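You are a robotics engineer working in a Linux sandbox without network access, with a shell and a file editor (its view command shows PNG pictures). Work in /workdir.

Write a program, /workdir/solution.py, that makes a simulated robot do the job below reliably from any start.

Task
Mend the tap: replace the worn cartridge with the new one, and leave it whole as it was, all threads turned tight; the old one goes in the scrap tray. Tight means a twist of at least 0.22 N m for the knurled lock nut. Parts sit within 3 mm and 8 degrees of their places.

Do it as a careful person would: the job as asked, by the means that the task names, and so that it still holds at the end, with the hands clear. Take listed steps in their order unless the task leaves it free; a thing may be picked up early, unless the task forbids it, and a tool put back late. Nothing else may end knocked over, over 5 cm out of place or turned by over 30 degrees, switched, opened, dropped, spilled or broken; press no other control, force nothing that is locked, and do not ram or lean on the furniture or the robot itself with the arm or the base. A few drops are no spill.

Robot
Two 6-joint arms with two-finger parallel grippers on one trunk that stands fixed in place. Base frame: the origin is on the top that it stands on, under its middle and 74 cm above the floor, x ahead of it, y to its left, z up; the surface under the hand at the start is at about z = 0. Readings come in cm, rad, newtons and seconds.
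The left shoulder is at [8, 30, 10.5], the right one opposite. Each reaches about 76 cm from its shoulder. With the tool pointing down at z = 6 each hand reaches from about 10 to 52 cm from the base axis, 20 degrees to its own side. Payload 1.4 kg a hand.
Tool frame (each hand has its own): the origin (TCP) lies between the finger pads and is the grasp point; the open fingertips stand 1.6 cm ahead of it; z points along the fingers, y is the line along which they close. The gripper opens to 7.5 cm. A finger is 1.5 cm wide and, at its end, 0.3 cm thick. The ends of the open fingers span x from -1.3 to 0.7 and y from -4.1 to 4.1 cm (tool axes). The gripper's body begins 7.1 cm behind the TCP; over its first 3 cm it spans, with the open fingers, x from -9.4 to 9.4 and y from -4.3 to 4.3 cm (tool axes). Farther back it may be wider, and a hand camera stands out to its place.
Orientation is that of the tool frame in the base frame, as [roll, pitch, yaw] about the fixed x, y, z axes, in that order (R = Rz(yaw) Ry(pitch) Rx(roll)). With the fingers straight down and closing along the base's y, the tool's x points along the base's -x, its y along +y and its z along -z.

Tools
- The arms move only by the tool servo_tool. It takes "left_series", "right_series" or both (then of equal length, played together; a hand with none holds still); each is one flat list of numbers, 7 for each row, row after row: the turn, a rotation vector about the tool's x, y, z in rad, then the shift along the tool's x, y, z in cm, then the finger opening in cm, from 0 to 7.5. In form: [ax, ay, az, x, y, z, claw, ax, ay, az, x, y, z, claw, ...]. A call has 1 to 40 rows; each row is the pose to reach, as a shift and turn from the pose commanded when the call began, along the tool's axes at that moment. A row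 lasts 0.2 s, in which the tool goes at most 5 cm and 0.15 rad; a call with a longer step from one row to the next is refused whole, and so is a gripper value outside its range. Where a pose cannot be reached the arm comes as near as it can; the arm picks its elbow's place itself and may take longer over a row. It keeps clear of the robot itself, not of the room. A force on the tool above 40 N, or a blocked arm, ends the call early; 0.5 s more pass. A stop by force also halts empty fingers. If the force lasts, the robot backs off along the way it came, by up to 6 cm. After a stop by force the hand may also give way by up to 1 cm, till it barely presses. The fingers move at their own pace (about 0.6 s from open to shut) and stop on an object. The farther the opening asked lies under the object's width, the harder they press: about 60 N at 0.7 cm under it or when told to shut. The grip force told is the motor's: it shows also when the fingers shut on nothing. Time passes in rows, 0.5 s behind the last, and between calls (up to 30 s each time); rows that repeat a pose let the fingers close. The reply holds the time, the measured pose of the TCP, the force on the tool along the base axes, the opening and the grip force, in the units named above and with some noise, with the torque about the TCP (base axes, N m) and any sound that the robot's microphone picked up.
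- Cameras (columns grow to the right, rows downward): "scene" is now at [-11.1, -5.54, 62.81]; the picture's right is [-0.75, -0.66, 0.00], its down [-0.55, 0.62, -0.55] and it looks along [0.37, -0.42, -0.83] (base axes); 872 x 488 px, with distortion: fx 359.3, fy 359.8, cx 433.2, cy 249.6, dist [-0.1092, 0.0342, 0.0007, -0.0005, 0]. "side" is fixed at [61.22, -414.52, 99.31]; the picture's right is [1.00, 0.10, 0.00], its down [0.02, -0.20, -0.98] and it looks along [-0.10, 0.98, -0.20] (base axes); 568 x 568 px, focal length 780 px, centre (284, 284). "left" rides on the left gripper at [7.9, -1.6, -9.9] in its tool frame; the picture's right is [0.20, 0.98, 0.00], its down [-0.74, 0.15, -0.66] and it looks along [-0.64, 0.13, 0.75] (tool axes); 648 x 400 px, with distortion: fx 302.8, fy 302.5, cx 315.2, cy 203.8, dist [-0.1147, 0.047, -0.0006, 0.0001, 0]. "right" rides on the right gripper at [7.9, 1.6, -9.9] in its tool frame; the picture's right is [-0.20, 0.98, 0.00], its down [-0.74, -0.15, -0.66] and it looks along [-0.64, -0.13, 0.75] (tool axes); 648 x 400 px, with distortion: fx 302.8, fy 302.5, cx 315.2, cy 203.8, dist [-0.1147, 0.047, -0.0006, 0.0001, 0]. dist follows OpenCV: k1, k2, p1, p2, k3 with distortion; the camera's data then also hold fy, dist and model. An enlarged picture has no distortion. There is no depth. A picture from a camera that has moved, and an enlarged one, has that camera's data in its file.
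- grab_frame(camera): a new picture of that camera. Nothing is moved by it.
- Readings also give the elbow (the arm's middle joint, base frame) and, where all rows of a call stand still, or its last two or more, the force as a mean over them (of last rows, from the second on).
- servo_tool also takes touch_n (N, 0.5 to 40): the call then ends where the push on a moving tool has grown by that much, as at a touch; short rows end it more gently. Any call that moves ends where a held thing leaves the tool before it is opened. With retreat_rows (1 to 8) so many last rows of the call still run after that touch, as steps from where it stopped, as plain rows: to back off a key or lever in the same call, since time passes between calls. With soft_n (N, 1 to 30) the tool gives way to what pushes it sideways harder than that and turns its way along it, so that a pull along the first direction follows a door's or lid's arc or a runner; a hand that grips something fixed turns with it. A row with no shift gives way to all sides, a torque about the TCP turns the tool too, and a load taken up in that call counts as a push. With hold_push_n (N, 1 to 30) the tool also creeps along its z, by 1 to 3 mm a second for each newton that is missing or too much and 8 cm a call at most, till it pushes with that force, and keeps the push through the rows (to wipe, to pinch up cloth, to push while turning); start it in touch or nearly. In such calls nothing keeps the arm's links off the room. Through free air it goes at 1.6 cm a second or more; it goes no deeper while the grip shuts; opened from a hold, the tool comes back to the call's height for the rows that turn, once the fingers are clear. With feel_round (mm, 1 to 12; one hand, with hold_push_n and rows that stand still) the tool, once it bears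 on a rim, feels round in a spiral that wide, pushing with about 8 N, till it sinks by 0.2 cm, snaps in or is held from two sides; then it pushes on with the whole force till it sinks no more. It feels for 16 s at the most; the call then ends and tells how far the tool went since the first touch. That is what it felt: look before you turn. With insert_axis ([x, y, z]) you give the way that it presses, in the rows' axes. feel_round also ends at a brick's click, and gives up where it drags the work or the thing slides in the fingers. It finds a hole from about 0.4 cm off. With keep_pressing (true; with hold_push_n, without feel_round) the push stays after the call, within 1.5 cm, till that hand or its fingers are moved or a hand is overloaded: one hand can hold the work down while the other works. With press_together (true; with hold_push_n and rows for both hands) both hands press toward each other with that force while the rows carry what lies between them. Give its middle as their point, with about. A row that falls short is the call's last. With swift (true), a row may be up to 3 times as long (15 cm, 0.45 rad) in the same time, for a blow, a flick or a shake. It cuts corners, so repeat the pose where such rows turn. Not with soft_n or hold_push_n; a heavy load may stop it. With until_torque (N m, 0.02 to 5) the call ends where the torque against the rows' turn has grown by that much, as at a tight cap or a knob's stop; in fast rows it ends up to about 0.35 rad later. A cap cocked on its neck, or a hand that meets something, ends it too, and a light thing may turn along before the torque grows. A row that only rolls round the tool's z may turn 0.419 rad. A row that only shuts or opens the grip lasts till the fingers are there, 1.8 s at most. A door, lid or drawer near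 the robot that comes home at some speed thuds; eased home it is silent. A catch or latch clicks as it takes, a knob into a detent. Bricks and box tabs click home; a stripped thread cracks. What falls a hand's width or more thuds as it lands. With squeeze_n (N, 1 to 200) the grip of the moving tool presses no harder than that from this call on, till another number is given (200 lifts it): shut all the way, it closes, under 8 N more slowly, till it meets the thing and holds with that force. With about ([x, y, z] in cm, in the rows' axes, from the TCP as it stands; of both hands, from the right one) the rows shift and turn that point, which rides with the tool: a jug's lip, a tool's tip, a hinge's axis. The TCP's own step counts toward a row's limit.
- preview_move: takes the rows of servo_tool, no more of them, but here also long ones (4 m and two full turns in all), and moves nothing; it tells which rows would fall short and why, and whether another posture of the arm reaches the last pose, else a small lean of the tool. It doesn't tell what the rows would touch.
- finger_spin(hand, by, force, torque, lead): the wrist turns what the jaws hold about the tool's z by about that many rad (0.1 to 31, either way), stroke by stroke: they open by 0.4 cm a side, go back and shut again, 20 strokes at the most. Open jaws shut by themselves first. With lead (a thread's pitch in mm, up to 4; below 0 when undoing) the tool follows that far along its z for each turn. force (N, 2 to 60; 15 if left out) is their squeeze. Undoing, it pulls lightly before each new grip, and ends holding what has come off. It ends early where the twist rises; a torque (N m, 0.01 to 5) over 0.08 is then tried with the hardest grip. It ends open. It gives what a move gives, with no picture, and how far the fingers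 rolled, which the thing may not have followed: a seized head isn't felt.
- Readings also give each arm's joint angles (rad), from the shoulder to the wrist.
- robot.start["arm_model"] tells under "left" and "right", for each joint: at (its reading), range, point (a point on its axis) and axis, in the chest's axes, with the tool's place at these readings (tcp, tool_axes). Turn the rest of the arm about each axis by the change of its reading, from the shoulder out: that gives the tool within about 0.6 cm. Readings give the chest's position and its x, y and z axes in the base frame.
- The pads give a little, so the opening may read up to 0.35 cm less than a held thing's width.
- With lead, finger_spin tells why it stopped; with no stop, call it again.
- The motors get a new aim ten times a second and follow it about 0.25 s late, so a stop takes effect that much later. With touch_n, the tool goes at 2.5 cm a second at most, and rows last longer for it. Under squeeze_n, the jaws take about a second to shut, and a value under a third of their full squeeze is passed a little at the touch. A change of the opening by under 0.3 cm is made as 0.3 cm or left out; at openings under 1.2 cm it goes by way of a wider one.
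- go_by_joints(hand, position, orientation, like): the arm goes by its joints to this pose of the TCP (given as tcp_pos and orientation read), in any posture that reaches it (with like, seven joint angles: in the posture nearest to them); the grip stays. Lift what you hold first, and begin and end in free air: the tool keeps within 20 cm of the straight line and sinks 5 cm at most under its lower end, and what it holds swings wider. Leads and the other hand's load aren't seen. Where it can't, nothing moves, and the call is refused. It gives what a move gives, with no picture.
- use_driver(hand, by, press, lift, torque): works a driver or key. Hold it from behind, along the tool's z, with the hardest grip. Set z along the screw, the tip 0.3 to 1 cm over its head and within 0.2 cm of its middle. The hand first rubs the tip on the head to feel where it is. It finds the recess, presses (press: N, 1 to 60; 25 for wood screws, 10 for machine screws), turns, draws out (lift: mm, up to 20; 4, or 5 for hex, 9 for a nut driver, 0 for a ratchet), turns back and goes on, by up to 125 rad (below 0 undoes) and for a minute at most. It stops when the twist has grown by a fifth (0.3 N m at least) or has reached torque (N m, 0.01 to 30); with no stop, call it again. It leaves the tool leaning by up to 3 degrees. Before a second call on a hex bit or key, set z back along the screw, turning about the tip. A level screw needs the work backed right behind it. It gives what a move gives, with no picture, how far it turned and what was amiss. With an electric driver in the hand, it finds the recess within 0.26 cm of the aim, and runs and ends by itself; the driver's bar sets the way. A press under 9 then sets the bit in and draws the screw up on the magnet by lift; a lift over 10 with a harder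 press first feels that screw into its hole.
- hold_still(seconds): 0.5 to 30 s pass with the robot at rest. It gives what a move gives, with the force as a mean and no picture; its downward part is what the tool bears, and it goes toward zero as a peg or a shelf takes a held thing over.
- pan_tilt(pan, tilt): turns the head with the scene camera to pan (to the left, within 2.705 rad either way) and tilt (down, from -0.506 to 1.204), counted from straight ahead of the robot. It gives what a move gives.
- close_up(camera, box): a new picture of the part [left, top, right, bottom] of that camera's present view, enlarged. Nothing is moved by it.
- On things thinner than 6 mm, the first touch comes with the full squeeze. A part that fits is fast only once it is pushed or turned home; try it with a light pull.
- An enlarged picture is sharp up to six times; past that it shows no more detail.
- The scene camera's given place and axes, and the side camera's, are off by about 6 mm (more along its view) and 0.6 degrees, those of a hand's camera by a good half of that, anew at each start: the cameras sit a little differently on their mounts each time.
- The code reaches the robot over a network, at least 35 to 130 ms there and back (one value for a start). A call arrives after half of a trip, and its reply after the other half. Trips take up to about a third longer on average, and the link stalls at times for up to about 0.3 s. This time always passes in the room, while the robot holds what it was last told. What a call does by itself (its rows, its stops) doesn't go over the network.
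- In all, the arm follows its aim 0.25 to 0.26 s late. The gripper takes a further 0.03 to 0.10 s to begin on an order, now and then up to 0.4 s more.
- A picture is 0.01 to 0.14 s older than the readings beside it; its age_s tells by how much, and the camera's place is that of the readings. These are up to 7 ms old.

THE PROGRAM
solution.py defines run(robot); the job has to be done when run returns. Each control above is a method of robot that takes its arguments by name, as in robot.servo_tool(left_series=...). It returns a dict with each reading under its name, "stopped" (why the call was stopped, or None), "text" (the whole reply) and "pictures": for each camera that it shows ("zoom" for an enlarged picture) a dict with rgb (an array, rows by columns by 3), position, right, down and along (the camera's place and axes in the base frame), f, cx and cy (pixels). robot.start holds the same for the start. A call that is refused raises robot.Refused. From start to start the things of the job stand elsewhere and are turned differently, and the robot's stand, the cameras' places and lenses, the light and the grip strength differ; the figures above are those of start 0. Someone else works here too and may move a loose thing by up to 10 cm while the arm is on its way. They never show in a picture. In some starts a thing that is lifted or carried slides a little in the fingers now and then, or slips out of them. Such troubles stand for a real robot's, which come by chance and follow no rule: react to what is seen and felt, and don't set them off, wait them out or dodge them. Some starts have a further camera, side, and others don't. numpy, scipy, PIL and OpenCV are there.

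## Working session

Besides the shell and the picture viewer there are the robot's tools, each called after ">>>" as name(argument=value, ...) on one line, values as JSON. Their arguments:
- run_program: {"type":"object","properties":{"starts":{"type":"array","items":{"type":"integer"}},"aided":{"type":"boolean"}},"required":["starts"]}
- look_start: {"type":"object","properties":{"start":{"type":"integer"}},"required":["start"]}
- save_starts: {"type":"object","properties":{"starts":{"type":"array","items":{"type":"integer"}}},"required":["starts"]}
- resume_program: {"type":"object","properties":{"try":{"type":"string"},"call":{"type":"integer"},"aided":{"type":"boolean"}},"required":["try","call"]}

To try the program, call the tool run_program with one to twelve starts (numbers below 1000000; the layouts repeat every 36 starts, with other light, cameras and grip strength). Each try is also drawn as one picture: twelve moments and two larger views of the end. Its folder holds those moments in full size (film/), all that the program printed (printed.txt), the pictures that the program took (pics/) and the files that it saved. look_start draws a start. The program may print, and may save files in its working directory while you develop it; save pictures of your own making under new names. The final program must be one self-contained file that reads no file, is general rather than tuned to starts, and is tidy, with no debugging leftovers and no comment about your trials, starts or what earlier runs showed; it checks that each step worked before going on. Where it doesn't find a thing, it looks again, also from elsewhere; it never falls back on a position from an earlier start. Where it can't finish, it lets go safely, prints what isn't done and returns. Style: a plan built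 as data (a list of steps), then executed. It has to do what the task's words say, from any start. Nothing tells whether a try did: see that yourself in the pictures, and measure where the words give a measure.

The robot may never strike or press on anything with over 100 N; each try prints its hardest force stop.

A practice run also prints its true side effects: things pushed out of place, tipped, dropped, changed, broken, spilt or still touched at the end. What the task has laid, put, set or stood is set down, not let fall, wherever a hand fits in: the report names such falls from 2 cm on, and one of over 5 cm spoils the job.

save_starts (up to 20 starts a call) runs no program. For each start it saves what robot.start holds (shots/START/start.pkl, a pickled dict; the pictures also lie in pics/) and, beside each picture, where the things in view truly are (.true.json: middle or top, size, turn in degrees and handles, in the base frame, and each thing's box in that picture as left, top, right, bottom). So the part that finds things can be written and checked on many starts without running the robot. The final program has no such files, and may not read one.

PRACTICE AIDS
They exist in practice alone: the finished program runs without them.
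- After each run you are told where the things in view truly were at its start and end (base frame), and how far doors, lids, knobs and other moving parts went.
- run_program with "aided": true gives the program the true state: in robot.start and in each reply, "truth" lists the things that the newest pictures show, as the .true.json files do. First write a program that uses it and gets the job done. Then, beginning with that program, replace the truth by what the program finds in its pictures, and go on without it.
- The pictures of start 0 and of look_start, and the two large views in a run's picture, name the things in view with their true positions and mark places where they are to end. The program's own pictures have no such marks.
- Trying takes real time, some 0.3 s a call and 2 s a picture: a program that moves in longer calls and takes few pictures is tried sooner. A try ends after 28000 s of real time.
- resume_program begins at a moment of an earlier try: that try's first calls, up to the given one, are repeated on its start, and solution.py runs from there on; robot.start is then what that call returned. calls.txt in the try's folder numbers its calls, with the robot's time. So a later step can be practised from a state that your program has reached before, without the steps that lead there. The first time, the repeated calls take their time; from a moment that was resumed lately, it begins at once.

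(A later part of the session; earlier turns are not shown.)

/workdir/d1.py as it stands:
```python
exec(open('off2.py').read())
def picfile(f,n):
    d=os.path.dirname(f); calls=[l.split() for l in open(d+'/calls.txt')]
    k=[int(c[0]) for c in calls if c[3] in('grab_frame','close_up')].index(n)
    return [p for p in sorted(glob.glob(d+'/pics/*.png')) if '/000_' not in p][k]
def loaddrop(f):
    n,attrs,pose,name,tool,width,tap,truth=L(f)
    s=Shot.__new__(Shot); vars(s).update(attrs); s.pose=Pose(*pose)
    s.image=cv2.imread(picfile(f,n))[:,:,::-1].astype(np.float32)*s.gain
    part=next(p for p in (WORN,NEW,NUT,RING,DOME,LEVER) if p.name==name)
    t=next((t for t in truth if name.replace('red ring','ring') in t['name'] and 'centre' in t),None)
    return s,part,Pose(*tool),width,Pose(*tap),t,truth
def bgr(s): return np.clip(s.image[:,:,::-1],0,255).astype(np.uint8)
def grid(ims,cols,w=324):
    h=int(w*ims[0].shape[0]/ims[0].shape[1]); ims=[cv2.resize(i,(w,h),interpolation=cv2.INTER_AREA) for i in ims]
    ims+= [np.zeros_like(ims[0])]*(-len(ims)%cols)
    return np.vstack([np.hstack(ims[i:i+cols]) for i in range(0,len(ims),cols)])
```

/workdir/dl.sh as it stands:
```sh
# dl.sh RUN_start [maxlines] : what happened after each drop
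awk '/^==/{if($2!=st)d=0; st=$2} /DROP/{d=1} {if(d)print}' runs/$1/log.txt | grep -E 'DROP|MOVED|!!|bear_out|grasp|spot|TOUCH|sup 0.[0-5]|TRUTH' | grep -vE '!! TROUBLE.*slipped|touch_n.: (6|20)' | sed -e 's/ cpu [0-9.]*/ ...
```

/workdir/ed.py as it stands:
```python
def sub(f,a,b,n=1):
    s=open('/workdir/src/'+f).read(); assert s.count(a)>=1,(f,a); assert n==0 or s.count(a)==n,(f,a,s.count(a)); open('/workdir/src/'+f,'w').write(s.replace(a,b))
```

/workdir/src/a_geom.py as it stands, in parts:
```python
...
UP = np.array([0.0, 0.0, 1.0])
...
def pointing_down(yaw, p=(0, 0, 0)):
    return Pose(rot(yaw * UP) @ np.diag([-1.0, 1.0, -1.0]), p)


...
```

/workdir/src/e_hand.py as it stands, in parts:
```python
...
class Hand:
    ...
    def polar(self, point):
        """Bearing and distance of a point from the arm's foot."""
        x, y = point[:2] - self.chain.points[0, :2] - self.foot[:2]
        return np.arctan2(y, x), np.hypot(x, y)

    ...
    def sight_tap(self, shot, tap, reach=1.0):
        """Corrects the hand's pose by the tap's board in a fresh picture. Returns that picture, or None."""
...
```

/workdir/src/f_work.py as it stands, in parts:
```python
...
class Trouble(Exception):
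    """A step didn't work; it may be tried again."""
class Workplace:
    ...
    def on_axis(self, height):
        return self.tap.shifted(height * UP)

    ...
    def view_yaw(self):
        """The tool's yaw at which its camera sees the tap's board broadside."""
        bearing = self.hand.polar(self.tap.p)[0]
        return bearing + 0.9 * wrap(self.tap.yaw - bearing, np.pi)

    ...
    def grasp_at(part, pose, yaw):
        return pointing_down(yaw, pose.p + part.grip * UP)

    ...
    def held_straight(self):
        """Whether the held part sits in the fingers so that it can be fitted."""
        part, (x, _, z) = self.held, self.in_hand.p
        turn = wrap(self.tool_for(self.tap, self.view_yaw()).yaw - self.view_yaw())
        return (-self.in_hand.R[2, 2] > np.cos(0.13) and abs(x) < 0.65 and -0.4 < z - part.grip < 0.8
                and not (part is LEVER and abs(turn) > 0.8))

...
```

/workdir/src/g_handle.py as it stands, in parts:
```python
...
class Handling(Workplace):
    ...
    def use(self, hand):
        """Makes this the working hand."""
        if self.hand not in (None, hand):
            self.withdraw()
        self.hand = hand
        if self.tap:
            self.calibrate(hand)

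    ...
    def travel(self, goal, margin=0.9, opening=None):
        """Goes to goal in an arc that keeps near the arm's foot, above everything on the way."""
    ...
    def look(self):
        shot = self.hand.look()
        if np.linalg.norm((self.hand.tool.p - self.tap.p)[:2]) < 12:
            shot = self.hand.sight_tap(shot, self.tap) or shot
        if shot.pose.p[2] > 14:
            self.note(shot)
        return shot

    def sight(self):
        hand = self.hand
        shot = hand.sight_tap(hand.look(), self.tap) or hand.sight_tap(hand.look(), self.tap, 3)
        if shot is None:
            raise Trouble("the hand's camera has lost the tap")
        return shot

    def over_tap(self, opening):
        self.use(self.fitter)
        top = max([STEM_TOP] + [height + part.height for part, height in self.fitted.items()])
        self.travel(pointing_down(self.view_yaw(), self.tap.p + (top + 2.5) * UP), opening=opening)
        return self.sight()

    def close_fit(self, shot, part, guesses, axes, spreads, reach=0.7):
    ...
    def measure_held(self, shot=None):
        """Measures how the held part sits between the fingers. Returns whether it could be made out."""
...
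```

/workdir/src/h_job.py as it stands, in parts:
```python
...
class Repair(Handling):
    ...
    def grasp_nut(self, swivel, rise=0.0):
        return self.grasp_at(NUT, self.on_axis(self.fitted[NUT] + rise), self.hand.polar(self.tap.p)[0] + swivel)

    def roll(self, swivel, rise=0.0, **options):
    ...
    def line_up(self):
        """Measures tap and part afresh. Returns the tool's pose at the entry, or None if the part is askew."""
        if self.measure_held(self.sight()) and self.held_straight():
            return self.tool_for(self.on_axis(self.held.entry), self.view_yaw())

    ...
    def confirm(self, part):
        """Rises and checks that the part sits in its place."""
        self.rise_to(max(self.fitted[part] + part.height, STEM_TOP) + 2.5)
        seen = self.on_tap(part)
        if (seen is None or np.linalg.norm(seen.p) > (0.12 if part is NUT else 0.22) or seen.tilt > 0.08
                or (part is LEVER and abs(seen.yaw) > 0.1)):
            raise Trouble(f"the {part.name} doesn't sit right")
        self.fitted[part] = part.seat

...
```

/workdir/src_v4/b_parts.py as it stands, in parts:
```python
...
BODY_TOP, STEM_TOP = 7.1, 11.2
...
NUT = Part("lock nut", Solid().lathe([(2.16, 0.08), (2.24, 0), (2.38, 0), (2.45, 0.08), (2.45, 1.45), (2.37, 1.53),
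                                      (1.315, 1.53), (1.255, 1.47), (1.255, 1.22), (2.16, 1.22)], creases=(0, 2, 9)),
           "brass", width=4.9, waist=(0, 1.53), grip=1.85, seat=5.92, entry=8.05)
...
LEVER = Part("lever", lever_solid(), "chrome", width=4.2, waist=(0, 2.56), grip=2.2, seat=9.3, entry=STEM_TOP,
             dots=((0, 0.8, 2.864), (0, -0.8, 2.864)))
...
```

```bash
cd /workdir && sed -n 1474,1516p runs/034_start89/log.txt | sed -e 's/; the commanded.*//' -e 's/  */ /g' | cut -c1-175; grep -c "see#" runs/034_start89/log.txt; grep "see#" runs/034_start89/log.txt | grep False | head
```

```text
== 16 press on the lever 0 call 1581 real 3991
 grasp lever at [ 35.77 -12.21 1.98] swivel -1.23 lean [ 0. -0.] grip angle 0 cpu 0.5
 MOVED#1582 tap lever [33.6, -9.4, 1.9] -> [39.0, -15.3, 1.9] -133.0 0
1582 t1724 n10 [13.06 7.8 7.66] yaw-0.67 tilt [ 0.2 -0.7] F [-0.2 1. 2.5] Tz 0.06 w 6.16 0.1 
 fit#1584 lever sup 0.15 tap [13.44 7.72 -0.17] yaw -44.8 tilt 0.0 | tool [-0.27 0.23 7.83] [-0.6 -0.4] moved 0.57 cpu 0.0
 fit#1585 lever sup 0.19 tap [14.46 6.89 -0.26] yaw -44.3 tilt 0.5 | tool [-1.57 0.22 7.93] [-0.7 0.1] moved 1.87 cpu 0.1
1586 t1728 n17 [ 9.78 7.58 16.06] yaw1.24 tilt [ 0.3 -0.3] F [5.5 3.2 2.1] Tz -0.02 w 7.46 0.0 
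 sightings#1592 lever around [33.26 -9.74 0. ] reach 14 cpu 2.7 TRUE [39.0, -15.3, 1.9] yaw -133.0 tilt 0
 0.65*1.00 [ 38.6 -15.2 1.7] tilt 1 | 0.63*1.00 [ 38.6 -15.2 1.7] tilt 1 | 0.52*1.00 [ 38.4 -15.2 2.1] tilt 3 | 0.49*1.00 [ 38.5 -15.3 1.8] tilt 5
1593 t1734 n13 [13.08 5.39 16.2 ] yaw-0.15 tilt [ 0.7 -0.2] F [-4.9 -2.4 -0.8] Tz 0.04 w 7.46 0.0 
 sightings#1595 lever around [ 38.58 -15.25 1.66] reach 3.5 cpu 0.7 TRUE [39.0, -15.3, 1.9] yaw -133.0 tilt 0
 0.91*1.00 [ 38.5 -15.4 1.8] tilt 0 | 0.85*1.00 [ 38.6 -15.5 1.7] tilt 1 | 0.73*1.00 [ 38.7 -15.5 1.6] tilt 4 | 0.58*0.68 [ 38.5 -16.3 1.2] tilt 104
 agreed 0.85*1.00 [ 38.5 -15.4 1.8] t0 | 0.82*1.00 [ 38.6 -15.5 1.7] t1 | 0.77*1.00 [ 38.6 -15.2 1.7] t1 | 0.76*1.00 [ 38.6 -15.2 1.7] t1
 bear_out True [ 38.5 -15.43 1.78] [18.23 2.35 -0.13] yaw -42.8 tilt 0.0 TRUE [39.0, -15.3, 1.9] yaw -133.0 tilt 0
 grasp lever at [ 41.09 -17.81 2.07] swivel -1.72 lean [-0. -0.] grip angle 0 cpu 0.5
1596 t1739 n12 [18.3 2.2 7.55] yaw-1.37 tilt [ 0.1 -0.6] F [2.5 0.8 1.5] Tz 0.05 w 6.24 0.0 
 fit#1598 lever sup 0.75 tap [18.25 2.36 -0.07] yaw -43.0 tilt 0.5 | tool [ 0.25 -0.01 7.61] [-0.8 -0.6] moved 0.07 cpu 0.0
 grasp lever at [ 41.12 -17.8 2.13] swivel -1.83 lean [-0. -0.] grip angle 0 cpu 0.5
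1599 t1740 n1 [18.35 2.24 7.36] yaw-1.47 tilt [-0.2 -0.5] F [7.2 1.3 1. ] Tz 0.08 w 6.24 0.0 
1600 t1742 n6 [18.3 2.31 5.9 ] yaw-1.48 tilt [ 0.2 -0.5] F [ 0.3 -0.1 1.7] Tz 0.08 w 6.24 0.0 {'touch_n': 11} 
1601 t1744 n8 [18.26 2.33 3.21] yaw-1.48 tilt [ 0.2 -0.3] F [-0.3 -0.6 1.9] Tz 0.04 w 6.24 0.1 {'touch_n': 11} 
 fit#1603 lever sup 0.89 tap [18.13 2.45 -0.11] yaw -42.7 tilt 0.5 | tool [ 0.16 -0.12 3.32] [-0.5 -0.3] moved 0.16 cpu 0.0
1604 t1746 n3 [18.15 2.46 2.56] yaw-1.48 tilt [ 0.2 -0.4] F [-1.1 -1.1 2.9] Tz 0.05 w 6.24 0.0 {'touch_n': 8} 
1605 t1746 n2 [18.07 2.43 2.14] yaw-1.48 tilt [ 0.2 -0.4] F [ 0.2 -0.5 2.3] Tz 0.04 w 6.24 0.0 {'touch_n': 8} 
1606 t1748 n2 [18.12 2.4 2.01] yaw-1.48 tilt [ 0.1 -0.4] F [-5.7 -2.1 -0.7] Tz -0.01 w 4.13 43.7 {'squeeze_n': 45} 
1607 t1749 n4 [18.29 2.51 3.07] yaw-1.48 tilt [ 0.2 -0.4] F [ 1.4 -1.2 -4.2] Tz 0.01 w 4.13 43.3 
 fit#1609 lever sup 0.91 tap [18.28 2.63 0.99] yaw -42.7 tilt 0.4 | tool [ 0.14 -0.01 2.08] [-0.4 -0.3] moved 0.08 cpu 0.0
1610 t1753 n14 [ 0.42 0.23 14.99] yaw-0.75 tilt [ 0.5 -0.4] F [3.5 0.9 1.2] Tz -0.07 w 4.13 43.0 
1611 t1754 n2 [-0.1 0.03 14.55] yaw-0.75 tilt [-0.1 -0.7] F [3. 0.5 1.6] Tz -0.05 w 4.13 43.0 {'touch_n': 11} 
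 see#1612 False [0. 0. 0.] [0. 0. 0.]
 see#1613 False [0. 0. 0.] [0. 0. 0.]
!! TROUBLE the hand's camera has lost the tap
== 16 press on the lever 1 call 1613 real 4076
1614 t1755 n2 [ 0.13 -0.01 15.12] yaw-0.75 tilt [ 0.4 -0.5] F [-0.8 0.8 -4.3] Tz -0.05 w 4.13 43.9 
1615 t1756 n2 [-0.08 -0.12 14.68] yaw-0.75 tilt [-0.1 -0.7] F [3.3 1.5 0.8] Tz -0.05 w 4.13 43.9 {'touch_n': 11} 
 see#1616 False [0. 0. 0.] [0. 0. 0.]
 see#1617 False [0. 0. 0.] [0. 0. 0.]
!! TROUBLE the hand's camera has lost the tap
== 16 press on the lever 2 call 1617 real 4084
1618 t1757 n2 [ 0.13 -0.06 15.25] yaw-0.75 tilt [ 0.6 -0.4] F [-1.9 1.4 -3.9] Tz -0.03 w 4.13 43.4 
1619 t1758 n3 [-0.15 -0.12 14.69] yaw-0.75 tilt [-0.1 -0.6] F [3.4 2.3 1.3] Tz -0.07 w 4.13 43.0 {'touch_n': 11} 
 see#1620 False [0. 0. 0.] [0. 0. 0.]
 see#1621 False [0. 0. 0.] [0. 0. 0.]
121
   see#1152 False [0. 0. 0.] [0. 0. 0.]
   see#1211 False [0. 0. 0.] [0. 0. 0.]
   see#1264 False [0. 0. 0.] [0. 0. 0.]
   see#1306 False [0. 0. 0.] [0. 0. 0.]
   see#1542 False [0. 0. 0.] [0. 0. 0.]
   see#1612 False [0. 0. 0.] [0. 0. 0.]
   see#1613 False [0. 0. 0.] [0. 0. 0.]
   see#1616 False [0. 0. 0.] [0. 0. 0.]
   see#1617 False [0. 0. 0.] [0. 0. 0.]
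   see#1620 False [0. 0. 0.] [0. 0. 0.]
```

```bash
cd /workdir && python3 - <<'E'
exec(open('d1.py').read())
d='runs/034_start89/x'
cv2.imwrite('view/a.png',grid([cv2.imread(picfile(d,n)) for n in [int(l.split()[0]) for l in open('runs/034_start89/calls.txt') if 'grab_frame' in l and 1596<=int(l.split()[0])<=1616]][-6:],3,560))
E
```

```text
(no output)
```

View /workdir/view/a.png

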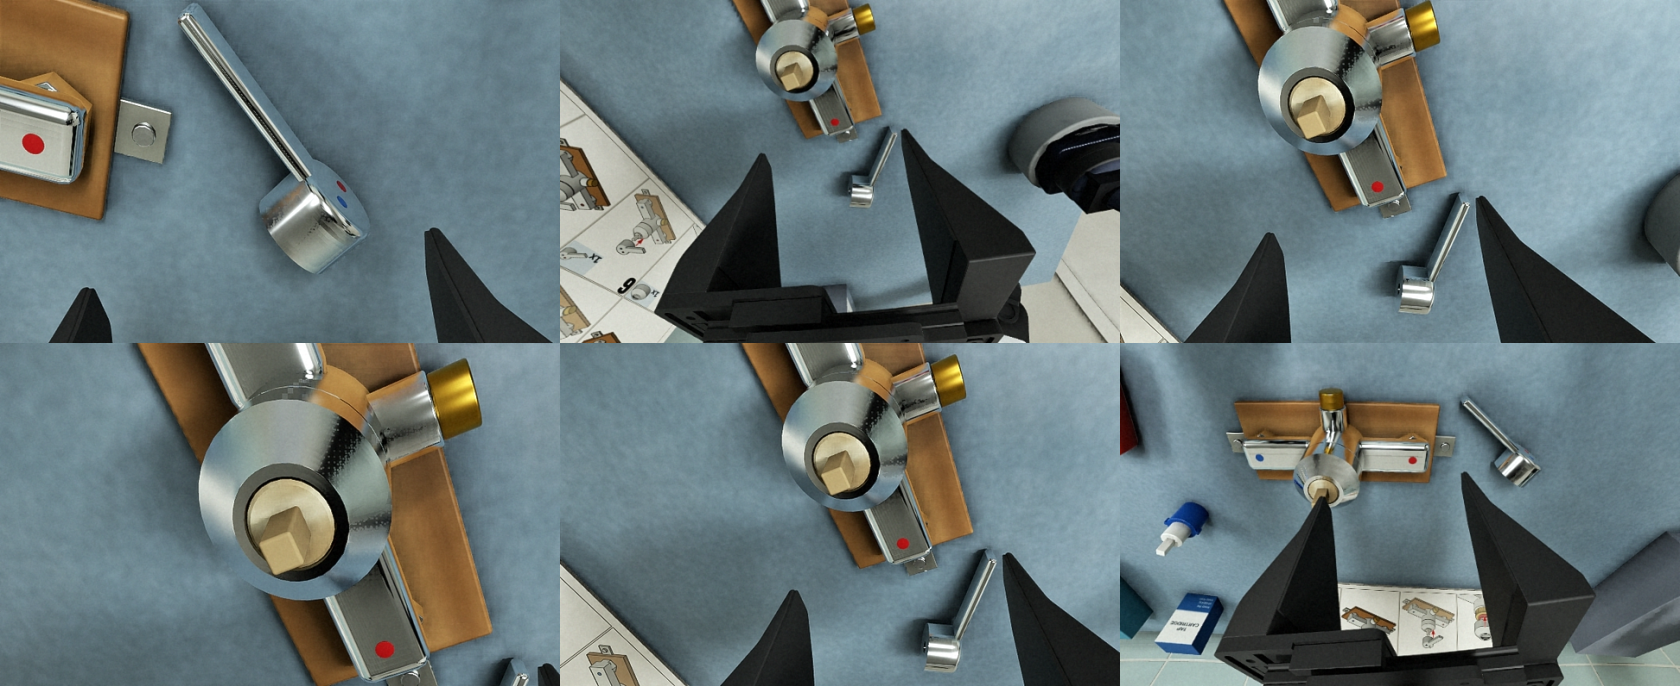

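```bash
cd /workdir && sed -i "s#sorted(glob.glob(d+'/pics/\*.png'))#sorted(glob.glob(d+'/pics/*.png'),key=lambda p:int(os.path.basename(p).split('_')[0]))#" d1.py && python3 - <<'E'
exec(open('d1.py').read())
d='runs/034_start89/x'
cv2.imwrite('view/a.png',grid([cv2.imread(picfile(d,n)) for n in (1608,1612)],2,648))
E
sed -n 13,125p runs/034_start89/log.txt | grep -vE "^ +(agreed|0\.[0-9]+\*)" | sed -e 's/; the commanded.*//' -e 's/  */ /g' -e 's/ cpu.*//' -e 's/ Tz [-0-9.]*//' | cut -c1-150
```

```text
== 2 pull off the lever 0 call 12 real 23
13 t13 n7 [-0.07 -0.02 15.69] yaw0.04 tilt [-0.1 -0. ] F [ 1.5 -0.8 2.5] w 6.19 0.1 
 see#14 True [ 0.08 0.2 -0.44] [ 0.04 -0.09 -0.01]
15 t15 n4 [-0.09 0.04 14.64] yaw0.04 tilt [-0.3 -0.1] F [ 3.3 -0.5 1.6] w 6.19 0.1 {'touch_n': 11} 
16 t17 n7 [-0.04 -0.02 12.55] yaw0.04 tilt [-0.4 -0.1] F [2.7 2. 1.1] w 6.19 0.0 {'touch_n': 11} 
17 t18 n3 [-0.03 0.01 11.9 ] yaw0.04 tilt [-0.4 -0.1] F [1.6 0.6 1.6] w 6.19 0.1 {'touch_n': 11} 
18 t18 n1 [ 0.01 0.03 11.57] yaw0.04 tilt [-0.3 0.1] F [-0.4 0.2 0.9] w 6.19 0.1 {'touch_n': 11} 
19 t20 n2 [ 0.07 -0.07 11.47] yaw0.05 tilt [-0.3 0. ] F [-3.2 -0.5 2.3] w 4.11 43.3 {'squeeze_n': 45} 
20 t22 n8 [ 0.11 -0.02 12.19] yaw0.05 tilt [-0.6 -0.1] F [-1.2 -0.8 -3.7] w 4.11 42.8 {'heard': 'pop'}
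21 t24 n6 [ 0.29 0.06 14.29] yaw0.05 tilt [-0.1 0.2] F [ 2.5 1.4 -0.2] w 1.98 0.1 {'touch_n': 20} row 6 : the held thing left the tool
 MOVED#22 tap lever [14.5, -12.6, 1.9] -> [9.6, -6.2, 1.4] 93.0 175
22 t25 n2 [ 0.31 0.08 14.28] yaw0.05 tilt [-0. 0.2] F [-0.4 -0.2 0. ] w 2.6 0.1 
!! TROUBLE the lever slipped out of the fingers
== 2 pull off the lever 1 call 22 real 46
23 t26 n2 [ 0.12 0.05 15.47] yaw0.05 tilt [0.1 0.2] F [ 1.1 0. -2.4] w 7.49 0.0 
 see#24 True [-0.01 0.01 -0. ] [ 0.03 0.02 -0.06]
 fit#25 lever sup 0.15 tap [0.08 0.03 9.5 ] yaw -0.3 tilt 1.3 | tool [ 0.09 -0.05 5.92] [-1.5 0.2] moved 0.22
 fit#25 lever sup 0.16 tap [-0.16 -0.02 10.02] yaw -1.0 tilt 0.8 | tool [ 0.33 -0.09 5.39] [0.7 0.3] moved 0.24
 fit#25 lever sup 0.15 tap [ 0.18 0. 11.57] yaw 0.6 tilt 1.2 | tool [-0.01 -0.08 3.84] [-1.2 0.6] moved 0.50
26 t30 n11 [-3.4 0.16 16.16] yaw1.24 tilt [-0.1 0.4] F [1.7 1.6 1. ] w 7.49 0.1 
 see#27 True [-0.26 -0.25 0.03] [-0.05 0. -0.04]
 sightings#32 lever around [ 19.35 -20.27 0. ] reach 14
33 t41 n10 [-11.92 15.61 16.21] yaw0.87 tilt [-0.3 0.2] F [-0.7 -4.7 -3.1] w 7.49 0.1 
 sightings#35 lever around [ 8.99 -7.03 1.99] reach 3.5
 bear_out True [ 8.97 -6.28 1.49] [-10.17 14.19 3.08] yaw -177.1 tilt 174.9 TRUE [9.6, -6.2, 1.4] yaw 93.0 tilt 175
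 grasp lever at [12.69 -5.57 3.38] swivel 0.19 lean [-5. 36.] grip angle 144
36 t45 n10 [-9.81 16.89 7.4 ] yaw1.53 tilt [ -3.7 -22.8] F [-1. -5.8 -1.6] w 6.21 0.1 
 fit#38 lever sup 0.87 tap [-10.33 14.05 3.21] yaw -176.9 tilt 178.8 | tool [0.93 0.18 5. ] [-22.7 -1.7] moved 0.25
 grasp lever at [12.45 -5.65 3.46] swivel 0.29 lean [-1. 40.] grip angle 140
39 t47 n2 [-10.68 17.06 7.44] yaw1.65 tilt [ 3. -24.2] F [-0.7 -4.5 -0.1] w 6.21 0.0 
40 t48 n5 [-10.4 16.82 6.18] yaw1.66 tilt [ 3.6 -26.9] F [-0.7 -1.1 2.2] w 6.21 0.0 {'touch_n': 11} 
41 t50 n8 [-10.3 15.33 4.21] yaw1.65 tilt [ 2.5 -32. ] F [-0.7 -1.1 2.2] w 6.21 0.2 {'touch_n': 11} 
 fit#43 lever sup 0.90 tap [-10.24 14.07 3.27] yaw -176.9 tilt 177.0 | tool [0.52 0.04 1.49] [-32.1 3. ] moved 0.11
44 t52 n2 [-10.27 14.82 3.86] yaw1.64 tilt [ 2.2 -33.4] F [-1.5 -4.5 2.4] w 6.21 0.1 {'touch_n': 8} 
45 t52 n1 [-10.21 14.67 3.55] yaw1.64 tilt [ 2.1 -34. ] F [-1.3 -4.9 1.7] w 6.21 0.1 {'touch_n': 8} 
46 t54 n2 [-10.22 14.69 3.5 ] yaw1.64 tilt [ 2.2 -34.2] F [-1. -3.4 1.3] w 4.21 42.6 {'squeeze_n': 45} 
47 t55 n4 [-10.17 14.71 4.71] yaw1.65 tilt [ 2.8 -32.3] F [ 0.7 7.6 -1.5] w 4.11 37.7 
 fit#49 lever sup 0.84 tap [-10.09 14.04 4.39] yaw -175.9 tilt 177.6 | tool [ 0.37 -0.02 0.63] [-34.4 0.2] moved 0.08
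 TRUTH lever TRUE [9.9, -6.3, 2.1] yaw 94.0 tilt 178
== 3 put the lever aside 0 call 49 real 104
 spot lever at [23.5 -0.5 0. ] r 34 swivel 1.50 lean [ -6. -53.] part tilt 90 room 3.3
51 t60 n16 [ 2.47 18.88 11.16] yaw2.49 tilt [-35.9 24.2] F [-5.7 -3.4 -1.2] w 4.11 37.3 
 fit#53 lever sup 0.81 tap [ 2.27 19. 10.45] yaw -179.5 tilt 92.9 | tool [ 0.38 -0.02 0.63] [-35.4 0. ] moved 0.02
54 t64 n16 [ 2.16 19.01 4.61] yaw2.55 tilt [-39.6 21. ] F [-1.1 -0.4 1.6] w 4.11 37.5 {'touch_n': 11} 
55 t68 n21 [ 2.04 18.99 3.02] yaw2.54 tilt [-39.8 21.1] F [ 0. -0.3 0.5] w 4.11 37.2 {'touch_n': 6} row 16 : TOUCH
56 t69 n11 [ 2.1 19.11 3.04] yaw2.55 tilt [-39.9 21.1] F [-1.9 -2.4 -1.3] w 4.11 36.9 {'touch_n': 6} row 3 : TOUCH
 MOVED#57 tap lever [22.2, -3.0, 2.6] -> [21.8, -3.8, 1.7] -123.0 90
57 t70 n2 [ 2.14 19.11 3.06] yaw2.55 tilt [-39.9 21.1] F [-2.2 -1.5 -0.5] w 6.21 0.1 
58 t73 n10 [ 4.87 17.95 7.18] yaw2.53 tilt [-37.5 22.9] F [ 0.4 0.8 -4.3] w 6.21 0.1 
 fit#60 lever sup 0.73 tap [ 1.79 18.44 2.37] yaw 152.0 tilt 90.1 | tool [1.96 0.99 5.29] [-36.1 6.4] moved 0.75
 fit#61 lever sup 0.70 tap [ 1.79 18.44 2.37] yaw 152.7 tilt 90.2 | tool [1.96 1. 5.3 ] [-36. 6.5] moved 0.75
 laid {'lever': 'TRUE [22.2, -3.9, 1.7] yaw -118.0 tilt 90'}
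62 t76 n12 [-1.32 14.46 16.15] yaw1.70 tilt [0.2 0.6] F [-0.9 -4.4 -4. ] w 7.49 0.2 
 sightings#68 lever around [21.1 -2.9 0. ] reach 14
69 t82 n12 [-3.64 12.03 16.11] yaw0.40 tilt [-0.1 -0.2] F [2.6 4.4 2.1] w 7.49 0.2 
 sightings#74 lever around [21.99 -6.84 6.28] reach 3.5
75 t88 n16 [ 1.05 10.95 16.13] yaw2.28 tilt [ 0.1 -0.1] F [1.9 4.7 2.9] w 7.49 0.0 
 see#76 True [-0.46 -0.14 0.18] [-0.23 -0.01 -0.03]
 sightings#80 lever around [21.99 -6.84 6.28] reach 3.5
 bear_out False TRUE [22.2, -3.9, 1.7] yaw -118.0 tilt 90
81 t91 n5 [ 5.9 8.55 16.24] yaw2.11 tilt [ 0.6 -0.1] F [-3.3 -3.3 -3.2] w 7.49 0.2 
 see#82 True [ 0.23 -0.28 -0.09] [ 0.11 -0.13 0.25]
 sightings#84 lever around [27.12 -8.91 5.91] reach 3.5
85 t97 n21 [ 1.78 12.49 16.1 ] yaw-0.48 tilt [ 0.1 -0.6] F [3.5 3.3 1.6] w 7.49 0.2 
 sightings#88 lever around [27.12 -8.91 5.91] reach 3.5
 bear_out False TRUE [22.2, -3.9, 1.7] yaw -118.0 tilt 90
89 t100 n9 [-4.22 15.9 16.12] yaw0.47 tilt [0.5 0.3] F [-3.9 -5.1 -3. ] w 7.49 0.1 
 sightings#95 lever around [21.1 -2.9 0. ] reach 14
96 t107 n10 [-2.02 3.27 16.14] yaw1.44 tilt [ 0.6 -0.1] F [1.6 2.9 2.9] w 7.49 0.0 
 see#97 True [-0.07 0.27 0.18] [-0.05 0.21 -0.24]
 sightings#101 lever around [ 20.95 -13.98 6.9 ] reach 3.5
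102 t112 n11 [-4.52 5.46 16.12] yaw0.27 tilt [0.6 0. ] F [2.9 3.1 2.4] w 7.49 0.1 
 see#103 True [-0.02 0.09 -0. ] [ 0.02 -0.07 0.06]
 sightings#107 lever around [ 20.95 -13.98 6.9 ] reach 3.5
 bear_out False TRUE [22.2, -3.9, 1.7] yaw -118.0 tilt 90
108 t117 n11 [-1.53 5.58 16.18] yaw1.49 tilt [ 0.2 -0.3] F [-1.7 -2. -2.1] w 7.49 0.0 
 see#109 True [-0. -0.03 -0.35] [ 0.05 -0.02 -0.06]
 sightings#112 lever around [ 21.5 -11.46 6.04] reach 3.5
113 t121 n7 [-3.11 6.2 16.12] yaw0.92 tilt [ 0.2 -0.3] F [-2.5 -3.3 -3.4] w 7.49 0.0 
 see#114 True [0.08 0.01 0.4 ] [-0.07 0. 0.06]
 sightings#118 lever around [ 21.5 -11.46 6.04] reach 3.5
 bear_out False TRUE [22.2, -3.9, 1.7] yaw -118.0 tilt 90
119 t127 n18 [ 1.69 -25.05 16.45] yaw-0.69 tilt [ 0.1 -0.7] F [-3.3 2.4 -3.7] w 7.49 0.2 
```

View /workdir/view/a.png

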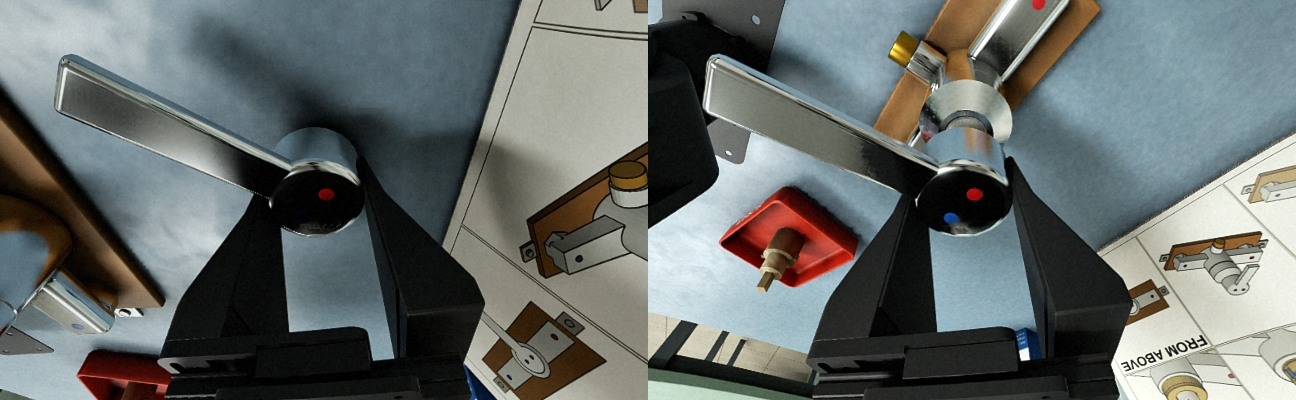

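```bash
cd /workdir && f=runs/034_start90/log.txt; n=$(grep -n "missed the lock" $f | head -1 | cut -d: -f1); sed -n $((n-14)),$((n+12))p $f | sed -e 's/; the commanded.*//' -e 's/  */ /g' -e 's/ cpu.*//' | cut -c1-170; echo; n=$(grep -n "sit right" $f | head -1 | cut -d: -f1); sed -n $((n-32)),$((n+12))p $f | sed -e 's/; the commanded.*//' -e 's/  */ /g' -e 's/ cpu.*//' | cut -c1-170
```

```text
 fit#72 red ring sup 0.89 tap [15.96 21.12 -0.03] yaw 10.9 tilt 0.4 | tool [0.36 0.04 7.27] [-0.1 -0.8] moved 0.09
 laid {'red ring': 'TRUE [29.5, 31.4, 0.5] yaw -80.0 tilt 0'}
 TRUTH red ring TRUE [29.5, 31.4, 0.5] yaw -80.0 tilt 0
== 8 unscrew the lock nut 0 call 72 real 183
73 t110 n15 [ 0.06 -0.19 13.81] yaw-0.12 tilt [ 0.2 -1.1] F [ 2.6 -1. 0. ] Tz -0.02 w 6.86 0.1 
 see#74 True [0.04 0.16 0.09] [ 0. 0.01 -0.01]
75 t112 n4 [-0.05 0.15 12.89] yaw-0.11 tilt [-0.5 0.2] F [ 1. -2. 2.4] Tz -0.01 w 6.86 0.1 {'touch_n': 11} 
76 t115 n12 [-0.08 0.11 8.81] yaw-0.11 tilt [-0.5 0.1] F [ 0.1 -0.6 2.2] Tz 0.01 w 6.86 0.0 {'touch_n': 11} 
77 t116 n3 [-0.02 -0.04 8.09] yaw-0.11 tilt [-0.5 0.1] F [-1. 0. 1.9] Tz -0.02 w 6.86 0.0 {'touch_n': 11} 
78 t116 n1 [-0.02 -0.04 7.73] yaw-0.11 tilt [-0.5 0.1] F [-0.6 0.1 2.3] Tz 0.04 w 6.86 0.1 {'touch_n': 11} 
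79 t118 n2 [ 0.01 -0.08 7.72] yaw-0.11 tilt [-0.4 -0.1] F [-0.6 -0.5 2.9] Tz 0.03 w 6.86 0.0 
80 t120 n11 [ 0.01 -0.11 7.55] yaw-2.42 tilt [-0.1 0.1] F [ 1.4 -3.5 0.6] Tz 0.02 w 6.86 0.1 {'swift': True} 
81 t122 n2 [ 0.06 -0.14 7.51] yaw-2.45 tilt [-0.2 0.1] F [ 4.1 -8.2 4.3] Tz 0.33 w 5.46 40.6 {'squeeze_n': 45} 
82 t123 n2 [ 0.03 -0.06 7.49] yaw-2.45 tilt [-0.1 0.2] F [ 2.6 -3.1 1. ] Tz 0.01 w 6.86 0.2 
!! TROUBLE the fingers missed the lock nut
== 8 unscrew the lock nut 1 call 82 real 204
83 t128 n21 [ 0.22 -0.21 13.55] yaw-0.12 tilt [-0. -0.1] F [ 0.5 -3.1 1.6] Tz -0.05 w 7.45 0.0 
 see#84 True [-0.02 -0.11 -0.37] [-0.11 -0.04 -0.01]
 fit#85 lock nut sup 0.93 tap [0.01 0. 5.93] yaw -1.7 tilt 0.4 | tool [0.14 0.25 7.61] [ 0.3 -0.3] moved 0.01
86 t129 n2 [ 0.2 -0.21 13.53] yaw-0.12 tilt [-0. 0.1] F [-0.8 -2.5 -0.4] Tz -0.04 w 6.86 0.0 
 see#87 True [-0.05 -0. 0.05] [0.02 0. 0.01]
88 t130 n4 [-0.01 0.13 12.48] yaw-0.11 tilt [-0.5 0.7] F [ 1. -3.8 1.9] Tz -0.02 w 6.86 0.0 {'touch_n': 11} 
89 t133 n11 [-0.07 0.12 8.88] yaw-0.11 tilt [-0.3 0.5] F [-0.2 -0.6 2.3] Tz -0.02 w 6.86 0.1 {'touch_n': 11} 
90 t134 n3 [ 0.03 -0.02 8.24] yaw-0.11 tilt [-0.3 0.4] F [-0.9 -0.2 2.1] Tz -0.01 w 6.86 0.2 {'touch_n': 11} 
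91 t135 n2 [-0.04 0.08 7.67] yaw-0.11 tilt [-0.3 0.5] F [-0.2 -1.3 1.7] Tz -0.02 w 6.86 0.1 {'touch_n': 11} 
92 t136 n2 [0. 0.02 7.66] yaw-0.11 tilt [-0.2 0.4] F [-0.4 -0.9 0.8] Tz -0.01 w 6.86 0.1 
93 t139 n11 [-0.05 -0.22 7.62] yaw-2.43 tilt [-0. 0.1] F [ 2.1 -4.6 0.5] Tz 0.04 w 6.86 0.2 {'swift': True} 

464 t696 n12 [ 0.12 -0.01 7.84] yaw0.11 tilt [ 0.3 -0.2] F [ 1.6 -2.7 1.1] Tz -0.01 w 6.94 0.0 {'swift': True} 
465 t699 n2 [ 0.16 -0.04 7.84] yaw0.14 tilt [ 0.3 -0.6] F [-2.9 1.7 0. ] Tz 0.06 w 4.76 12.0 {'squeeze_n': 15} 
466 t703 n20 [-0.06 -0.15 7.81] yaw-2.43 tilt [ 0.1 -0.7] F [ 0.5 -3.7 6.9] Tz 0.03 w 4.76 10.3 {'until_torque': 0.25} 
467 t704 n2 [-0.08 -0.14 7.76] yaw-2.44 tilt [ 0. -0.5] F [0.8 1.1 1.6] Tz 0.04 w 6.94 0.1 
468 t707 n12 [ 0.14 -0.08 7.75] yaw0.11 tilt [ 0.2 -0.5] F [ 2.2 -2.5 1.3] Tz -0.03 w 6.94 0.0 {'swift': True} 
469 t710 n2 [ 0.01 -0.09 7.79] yaw0.14 tilt [ 0.1 -0.4] F [-0.5 -0.1 0.3] Tz 0.01 w 4.8 13.3 {'squeeze_n': 15} 
470 t714 n20 [ 0.01 -0.11 7.74] yaw-2.42 tilt [-0.2 -0.4] F [-0.1 -2.9 3.3] Tz 0.04 w 4.76 12.9 {'until_torque': 0.25} 
471 t716 n2 [ 0.03 -0.04 7.68] yaw-2.44 tilt [-0.2 -0.2] F [-0.2 -2.4 0.8] Tz 0.04 w 6.86 0.0 
472 t718 n12 [ 0.1 -0.18 7.75] yaw0.11 tilt [ 0.1 -0.5] F [ 2.4 -4.1 0.1] Tz -0.03 w 6.86 0.0 {'swift': True} 
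473 t721 n2 [ 0.09 -0.07 7.76] yaw0.14 tilt [-0. -0.3] F [ 0.2 -0.5 0.4] Tz -0.04 w 4.8 15.7 {'squeeze_n': 15} 
474 t725 n20 [-0.02 -0.13 7.76] yaw-2.42 tilt [-0. -0.4] F [ 0.2 -2.8 3.3] Tz 0.07 w 4.8 15.0 {'until_torque': 0.25} 
475 t726 n2 [ 0.07 -0.1 7.75] yaw-2.45 tilt [-0.1 -0.3] F [ 0.1 -0.6 0.1] Tz 0.03 w 6.9 0.0 
476 t730 n12 [ 0.15 -0.09 7.86] yaw0.12 tilt [ 0.1 -0.6] F [ 1.7 -2.7 1.6] Tz -0.03 w 6.9 0.1 {'swift': True} 
477 t732 n2 [ 0.04 -0.08 7.85] yaw0.14 tilt [ 0.1 -0.3] F [ 0.4 0.5 -0.9] Tz -0.03 w 4.84 15.1 {'squeeze_n': 15} 
478 t734 n20 [ 0.08 -0.11 7.74] yaw-0.85 tilt [ 0.1 -0.4] F [ 2.5 -3.5 0. ] Tz -0.21 w 4.88 17.6 {'until_torque': 0.25} row 10 (left hand): the torque grew by the amount 
479 t736 n2 [-0.06 -0.19 7.79] yaw-0.81 tilt [ 0.1 -0.2] F [ 2. -2.3 0.8] Tz -0.02 w 6.86 0.0 
480 t737 n3 [-0.21 -0.17 7.91] yaw-1.07 tilt [ 0.1 -0.2] F [-0.7 3.3 -1.4] Tz 0.07 w 6.86 0.0 {'swift': True} 
481 t738 n2 [-0.1 -0.1 7.87] yaw-1.10 tilt [ 0.3 -0. ] F [ 0.5 2.5 -0.6] Tz 0.17 w 4.8 52.5 {'squeeze_n': 60} 
482 t740 n4 [-0.09 -0.09 7.87] yaw-1.10 tilt [ 0.3 -0. ] F [-1.8 1.3 -0.3] Tz 0.19 w 4.8 51.9 
483 t741 n4 [-0.12 -0.07 7.87] yaw-1.13 tilt [0.3 0.2] F [-0.9 3.5 -0.3] Tz 0.2 w 4.76 50.9 
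484 t742 n4 [-0.12 -0.05 7.88] yaw-1.16 tilt [0.2 0.4] F [-0.6 3.3 -0.1] Tz 0.17 w 4.72 49.1 
485 t744 n4 [-0.13 -0.02 7.89] yaw-1.19 tilt [0.2 0.3] F [-0.5 -0.2 0.3] Tz 0.24 w 4.72 48.7 
486 t745 n4 [-0.16 0.03 7.89] yaw-1.21 tilt [0.6 0. ] F [ 5. -3.8 1.2] Tz 0.45 w 4.72 48.1 
487 t746 n4 [-0.14 0.03 7.89] yaw-1.23 tilt [0.5 0.2] F [ 3.4 -2.7 0.8] Tz 0.45 w 4.72 48.7 
488 t748 n4 [-0.16 0.01 7.87] yaw-1.26 tilt [0.6 0.2] F [4. 0.8 2.7] Tz 0.63 w 4.72 47.8 
489 t749 n4 [-0.17 0.01 7.89] yaw-1.28 tilt [0.6 0.3] F [4.1 2.8 0.3] Tz 0.69 w 4.72 48.6 
490 t750 n2 [-0.11 0.01 7.88] yaw-1.27 tilt [0.6 0.3] F [ 1.3 -1.7 0.4] Tz 0.06 w 4.72 47.9 
491 t751 n2 [-0.11 0.01 7.88] yaw-1.28 tilt [0.5 0.3] F [ 0.7 -2.4 -0.6] Tz 0.02 w 6.9 0.0 
492 t754 n10 [-0.28 -0.22 13.64] yaw-1.23 tilt [0.7 0.2] F [ 0.1 4.8 -2.3] Tz -0.05 w 6.9 0.0 
493 t757 n11 [-0.08 -0.13 13.79] yaw-0.07 tilt [0.7 0.1] F [ 1.1 -3.5 2.2] Tz -0.05 w 7.49 0.1 
 see#494 True [ 0.07 -0.07 -0.1 ] [-0.06 -0.07 0.02]
 fit#495 lock nut sup 0.94 tap [-0.1 -0.06 5.99] yaw -1.0 tilt 0.3 | tool [0.06 0.11 7.82] [-0.4 0.2] moved 0.13
!! TROUBLE the lock nut doesn't sit right
== 13 screw the lock nut tight 1 call 495 real 1388
496 t758 n2 [-0.05 -0.11 13.8 ] yaw-0.07 tilt [0.7 0.3] F [-1.8 0.2 -2.9] Tz -0.03 w 6.9 0.0 
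 see#497 True [-0.02 -0.02 0.01] [ 0.03 -0.01 -0.01]
498 t759 n4 [-0.18 0.15 12.91] yaw-0.09 tilt [0.1 0.3] F [-0.9 -0.9 1.9] Tz 0.02 w 6.9 0.1 {'touch_n': 11} 
499 t762 n12 [-0. 0.06 8.73] yaw-0.11 tilt [-0.1 0.2] F [-0.6 -0.8 1.4] Tz 0.03 w 6.9 0.0 {'touch_n': 11} 
500 t763 n2 [-0.07 -0.01 8.18] yaw-0.11 tilt [-0.3 0.3] F [ 0.6 -0.3 1.3] Tz 0.0 w 6.9 0.1 {'touch_n': 11} 
501 t764 n1 [ 0.02 -0.1 7.87] yaw-0.11 tilt [-0.3 0.2] F [-0.6 0.7 1.7] Tz 0.03 w 6.9 0.0 {'touch_n': 11} 
502 t765 n2 [ 0.03 -0.14 7.85] yaw-0.11 tilt [-0.2 0.1] F [-0.4 -0.4 2.4] Tz -0.01 w 6.9 0.1 
503 t768 n11 [ 0.07 -0.28 7.87] yaw-2.44 tilt [-0.1 -0.4] F [-0.1 -3.4 0.8] Tz 0.03 w 6.9 0.0 {'swift': True} 
504 t769 n2 [ 0.04 -0.13 7.87] yaw-2.44 tilt [-0.3 -0.3] F [ 1. -3.1 -0.2] Tz 0.16 w 4.8 40.7 {'squeeze_n': 45} 
505 t774 n20 [-0. -0.13 7.85] yaw0.11 tilt [-0.5 -0.7] F [ 1.5 -1.6 -0.4] Tz -0.04 w 4.72 37.4 
506 t775 n2 [-0.01 -0.18 7.87] yaw0.14 tilt [-0.6 -0.5] F [-1.6 1.8 -2.4] Tz -0.05 w 6.9 0.1 
```

```bash
cd /workdir && python3 - <<'E'
from ed import sub
sub('h_job.py','''        return self.grasp_at(NUT, self.on_axis(self.fitted[NUT] + rise), self.hand.polar(self.tap.p)[0] + swivel)
''','''        """The tool's pose round the nut; the fingertips keep clear of the body's shoulder under it."""
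        height = max(self.fitted[NUT] + rise, NUT.seat + 0.15)
        return self.grasp_at(NUT, self.on_axis(height), self.hand.polar(self.tap.p)[0] + swivel)
''')
sub('h_job.py','''        if (seen is None or np.linalg.norm(seen.p) > (0.12 if part is NUT else 0.22) or seen.tilt > 0.08
                or (part is LEVER and abs(seen.yaw) > 0.1)):
''','''        if seen is None or np.linalg.norm(seen.p) > 0.22 or seen.tilt > 0.08 or (part is LEVER and abs(seen.yaw) > 0.1):
''')
sub('h_job.py','''Returns the tool's pose at the entry, or None if the part is askew."""
        if self.measure_held(self.sight()) and self.held_straight():''','''Returns the tool's pose at the entry, or None if the grip won't do."""
        shot = self.sight()
        if shot and self.measure_held(shot) and self.held_straight():''')
sub('g_handle.py','''        hand = self.hand
        shot = hand.sight_tap(hand.look(), self.tap) or hand.sight_tap(hand.look(), self.tap, 3)
        if shot is None:
            raise Trouble("the hand's camera has lost the tap")
        return shot

    def over_tap(self, opening):
        self.use(self.fitter)
        top = max([STEM_TOP] + [height + part.height for part, height in self.fitted.items()])
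        self.travel(pointing_down(self.view_yaw(), self.tap.p + (top + 2.5) * UP), opening=opening)
        return self.sight()
''','''        """A picture that is placed by the tap's board in it, or None if that doesn't show well."""
        hand = self.hand
        return hand.sight_tap(hand.look(), self.tap) or hand.sight_tap(hand.look(), self.tap, 3)

    def over_tap(self, opening):
        """Brings the fitter over the tap. Returns its picture from there."""
        self.use(self.fitter)
        top = max([STEM_TOP] + [height + part.height for part, height in self.fitted.items()])
        for turn in (0, 0.3, -0.3):
            self.travel(pointing_down(self.view_yaw() + turn, self.tap.p + (top + 2.5) * UP), opening=opening)
            shot = self.sight()
            if shot:
                return shot
        raise Trouble("the hand's camera has lost the tap")
''')
sub('f_work.py','abs(turn) > 0.8','abs(turn) > 0.6')
E
cat t1.py; echo ------; cat t2.py; cat off2.py | head -30; ls runs/*/look_*.pkl | cut -d/ -f2 | uniq -c
```

```text
exec(open('d1.py').read())
d='runs/025_start1'
calls={int(l.split()[0]):l.split()[3] for l in open(d+'/calls.txt')}
for f in sorted(glob.glob(d+'/fit_*.pkl')):
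    n=int(f[-7:-4])
    if n<90 or n>240 or calls[n-1]!='grab_frame': continue
    z,part,guess,axes,spreads,screens,tap,reach=loadfit(f)
    s=Shot(loadpic(picfile(f,n-1)),z.gain).placed(z.pose)
    fit=sight_board(s,tap,[0.03]*3+[0.7]*3,1.0)
    corr=tap@fit.pose.inv()
    ff=fit_part(z,part,guess,axes,spreads,screens+[(tap,TAP_BODY),(tap.shifted(3.6*UP),WORN.solid),(tap.shifted(5.92*UP),NUT.solid)],reach)
    print(n,f'{fit.support:.2f}',np.degrees(rotvec(corr.R)).round(1),'ring',f'{ff.support:.2f}',(tap.inv()@ff.pose).p.round(2),'->',(tap.inv()@corr@ff.pose).p.round(2), 'sd',np.sqrt(np.diag(np.linalg.inv(fit.information)))[3:].round(2))
------
exec(open('d1.py').read())
ims=[]
for d,ns in (('runs/025_start0',(174,208)),('runs/025_start5',(159,148,152,335))):
  for n in ns:
    z,part,guess,axes,spreads,screens,tap,reach=loadfit(f'{d}/fit_{n:03d}.pkl')
    screens=screens+[(tap,TAP_BODY)]
    ff=fit_part(z,part,guess,axes,spreads,screens,reach)
    ims.append(draw(z,z.project(ff.pose@seen_outline(z,part.solid,ff.pose,screens)[0])))
    cv2.putText(ims[-1],f'{n} {ff.support:.2f}',(5,25),0,.8,(0,255,255),2)
cv2.imwrite('view/a.jpg',grid(ims,3,480))
import sys, pickle, glob, json, os
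import numpy as np, cv2
np.set_printoptions(precision=3,suppress=True,linewidth=200)
for _f in sorted(glob.glob('/workdir/src/*.py')): exec(compile(open(_f).read(),_f,'exec'))
from mont import mont
def L(p): return pickle.load(open(p,'rb'))
def loadpic(path):
    j=json.load(open(path.replace('.png','.json'))); p={k:(np.array(v) if isinstance(v,list) else v) for k,v in j.items()}
    p['rgb']=cv2.imread(path)[:,:,::-1].copy(); return p
def draw(shot,pts=(),k=1,col=(0,255,0),im=None):
    if im is None: im=cv2.resize(np.clip(shot.image[:,:,::-1],0,255).astype(np.uint8),None,fx=k,fy=k,interpolation=cv2.INTER_CUBIC)
    for u in pts:
        if np.all(np.abs(u)<5000): cv2.circle(im,(int(((u[0]+.5)*k-.5)*16),int(((u[1]+.5)*k-.5)*16)),14,col,-1,cv2.LINE_AA,4)
    return im
COL=[(200,0,0),(0,140,0),(0,0,220),(0,160,220),(180,0,180),(160,160,0),(0,0,0),(120,120,255)]
def plot(series,title='',ylim=None,w=480,h=300,line=False):
    im=np.full((h,w,3),255,np.uint8); X=np.concatenate([s[0] for s in series]);Y=np.concatenate([s[1] for s in series])
    x0,x1=X.min(),X.max()+1e-9; y0,y1=ylim or (Y.min(),Y.max()+1e-9)
    f=lambda x,y:(int(40+(x-x0)/(x1-x0)*(w-50)),int(h-20-(y-y0)/(y1-y0)*(h-40)))
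    for y in np.linspace(y0,y1,5): cv2.line(im,f(x0,y),f(x1,y),(210,210,210)); cv2.putText(im,f'{y:.3g}',(0,f(x0,y)[1]+4),0,.4,(0,0,0))
    for x in np.linspace(x0,x1,5): cv2.line(im,f(x,y0),f(x,y1),(210,210,210)); cv2.putText(im,f'{x:.3g}',(f(x,y0)[0]-14,h-4),0,.4,(0,0,0))
    for i,s in enumerate(series):
        c=COL[(s[2] if len(s)>2 else i)%8]; P=[f(x,np.clip(y,y0,y1)) for x,y in zip(s[0],s[1])]
        for p in P: cv2.circle(im,p,2,c,-1)
        if line: cv2.polylines(im,[np.array(P)],False,c)
    cv2.putText(im,title,(w//2,14),0,.5,(0,0,0)); return im
def picfile(f,n):
    d=os.path.dirname(f); calls=[l.split() for l in open(d+'/calls.txt')]
    k=[int(c[0]) for c in calls if c[3] in('grab_frame','close_up')].index(n)
    return [p for p in sorted(glob.glob(d+'/pics/*.png')) if '/000_' not in p][k]
      4 026_start1
     84 027_start38
      2 027_start42
     88 027_start43
     16 027_start44
    354 027_start45
    130 027_start46
      4 027_start47
     15 027_start48
      8 027_start50
     86 027_start52
    278 027_start53
      2 027_start54
      4 034_start84
    184 034_start89
     22 034_start90
```

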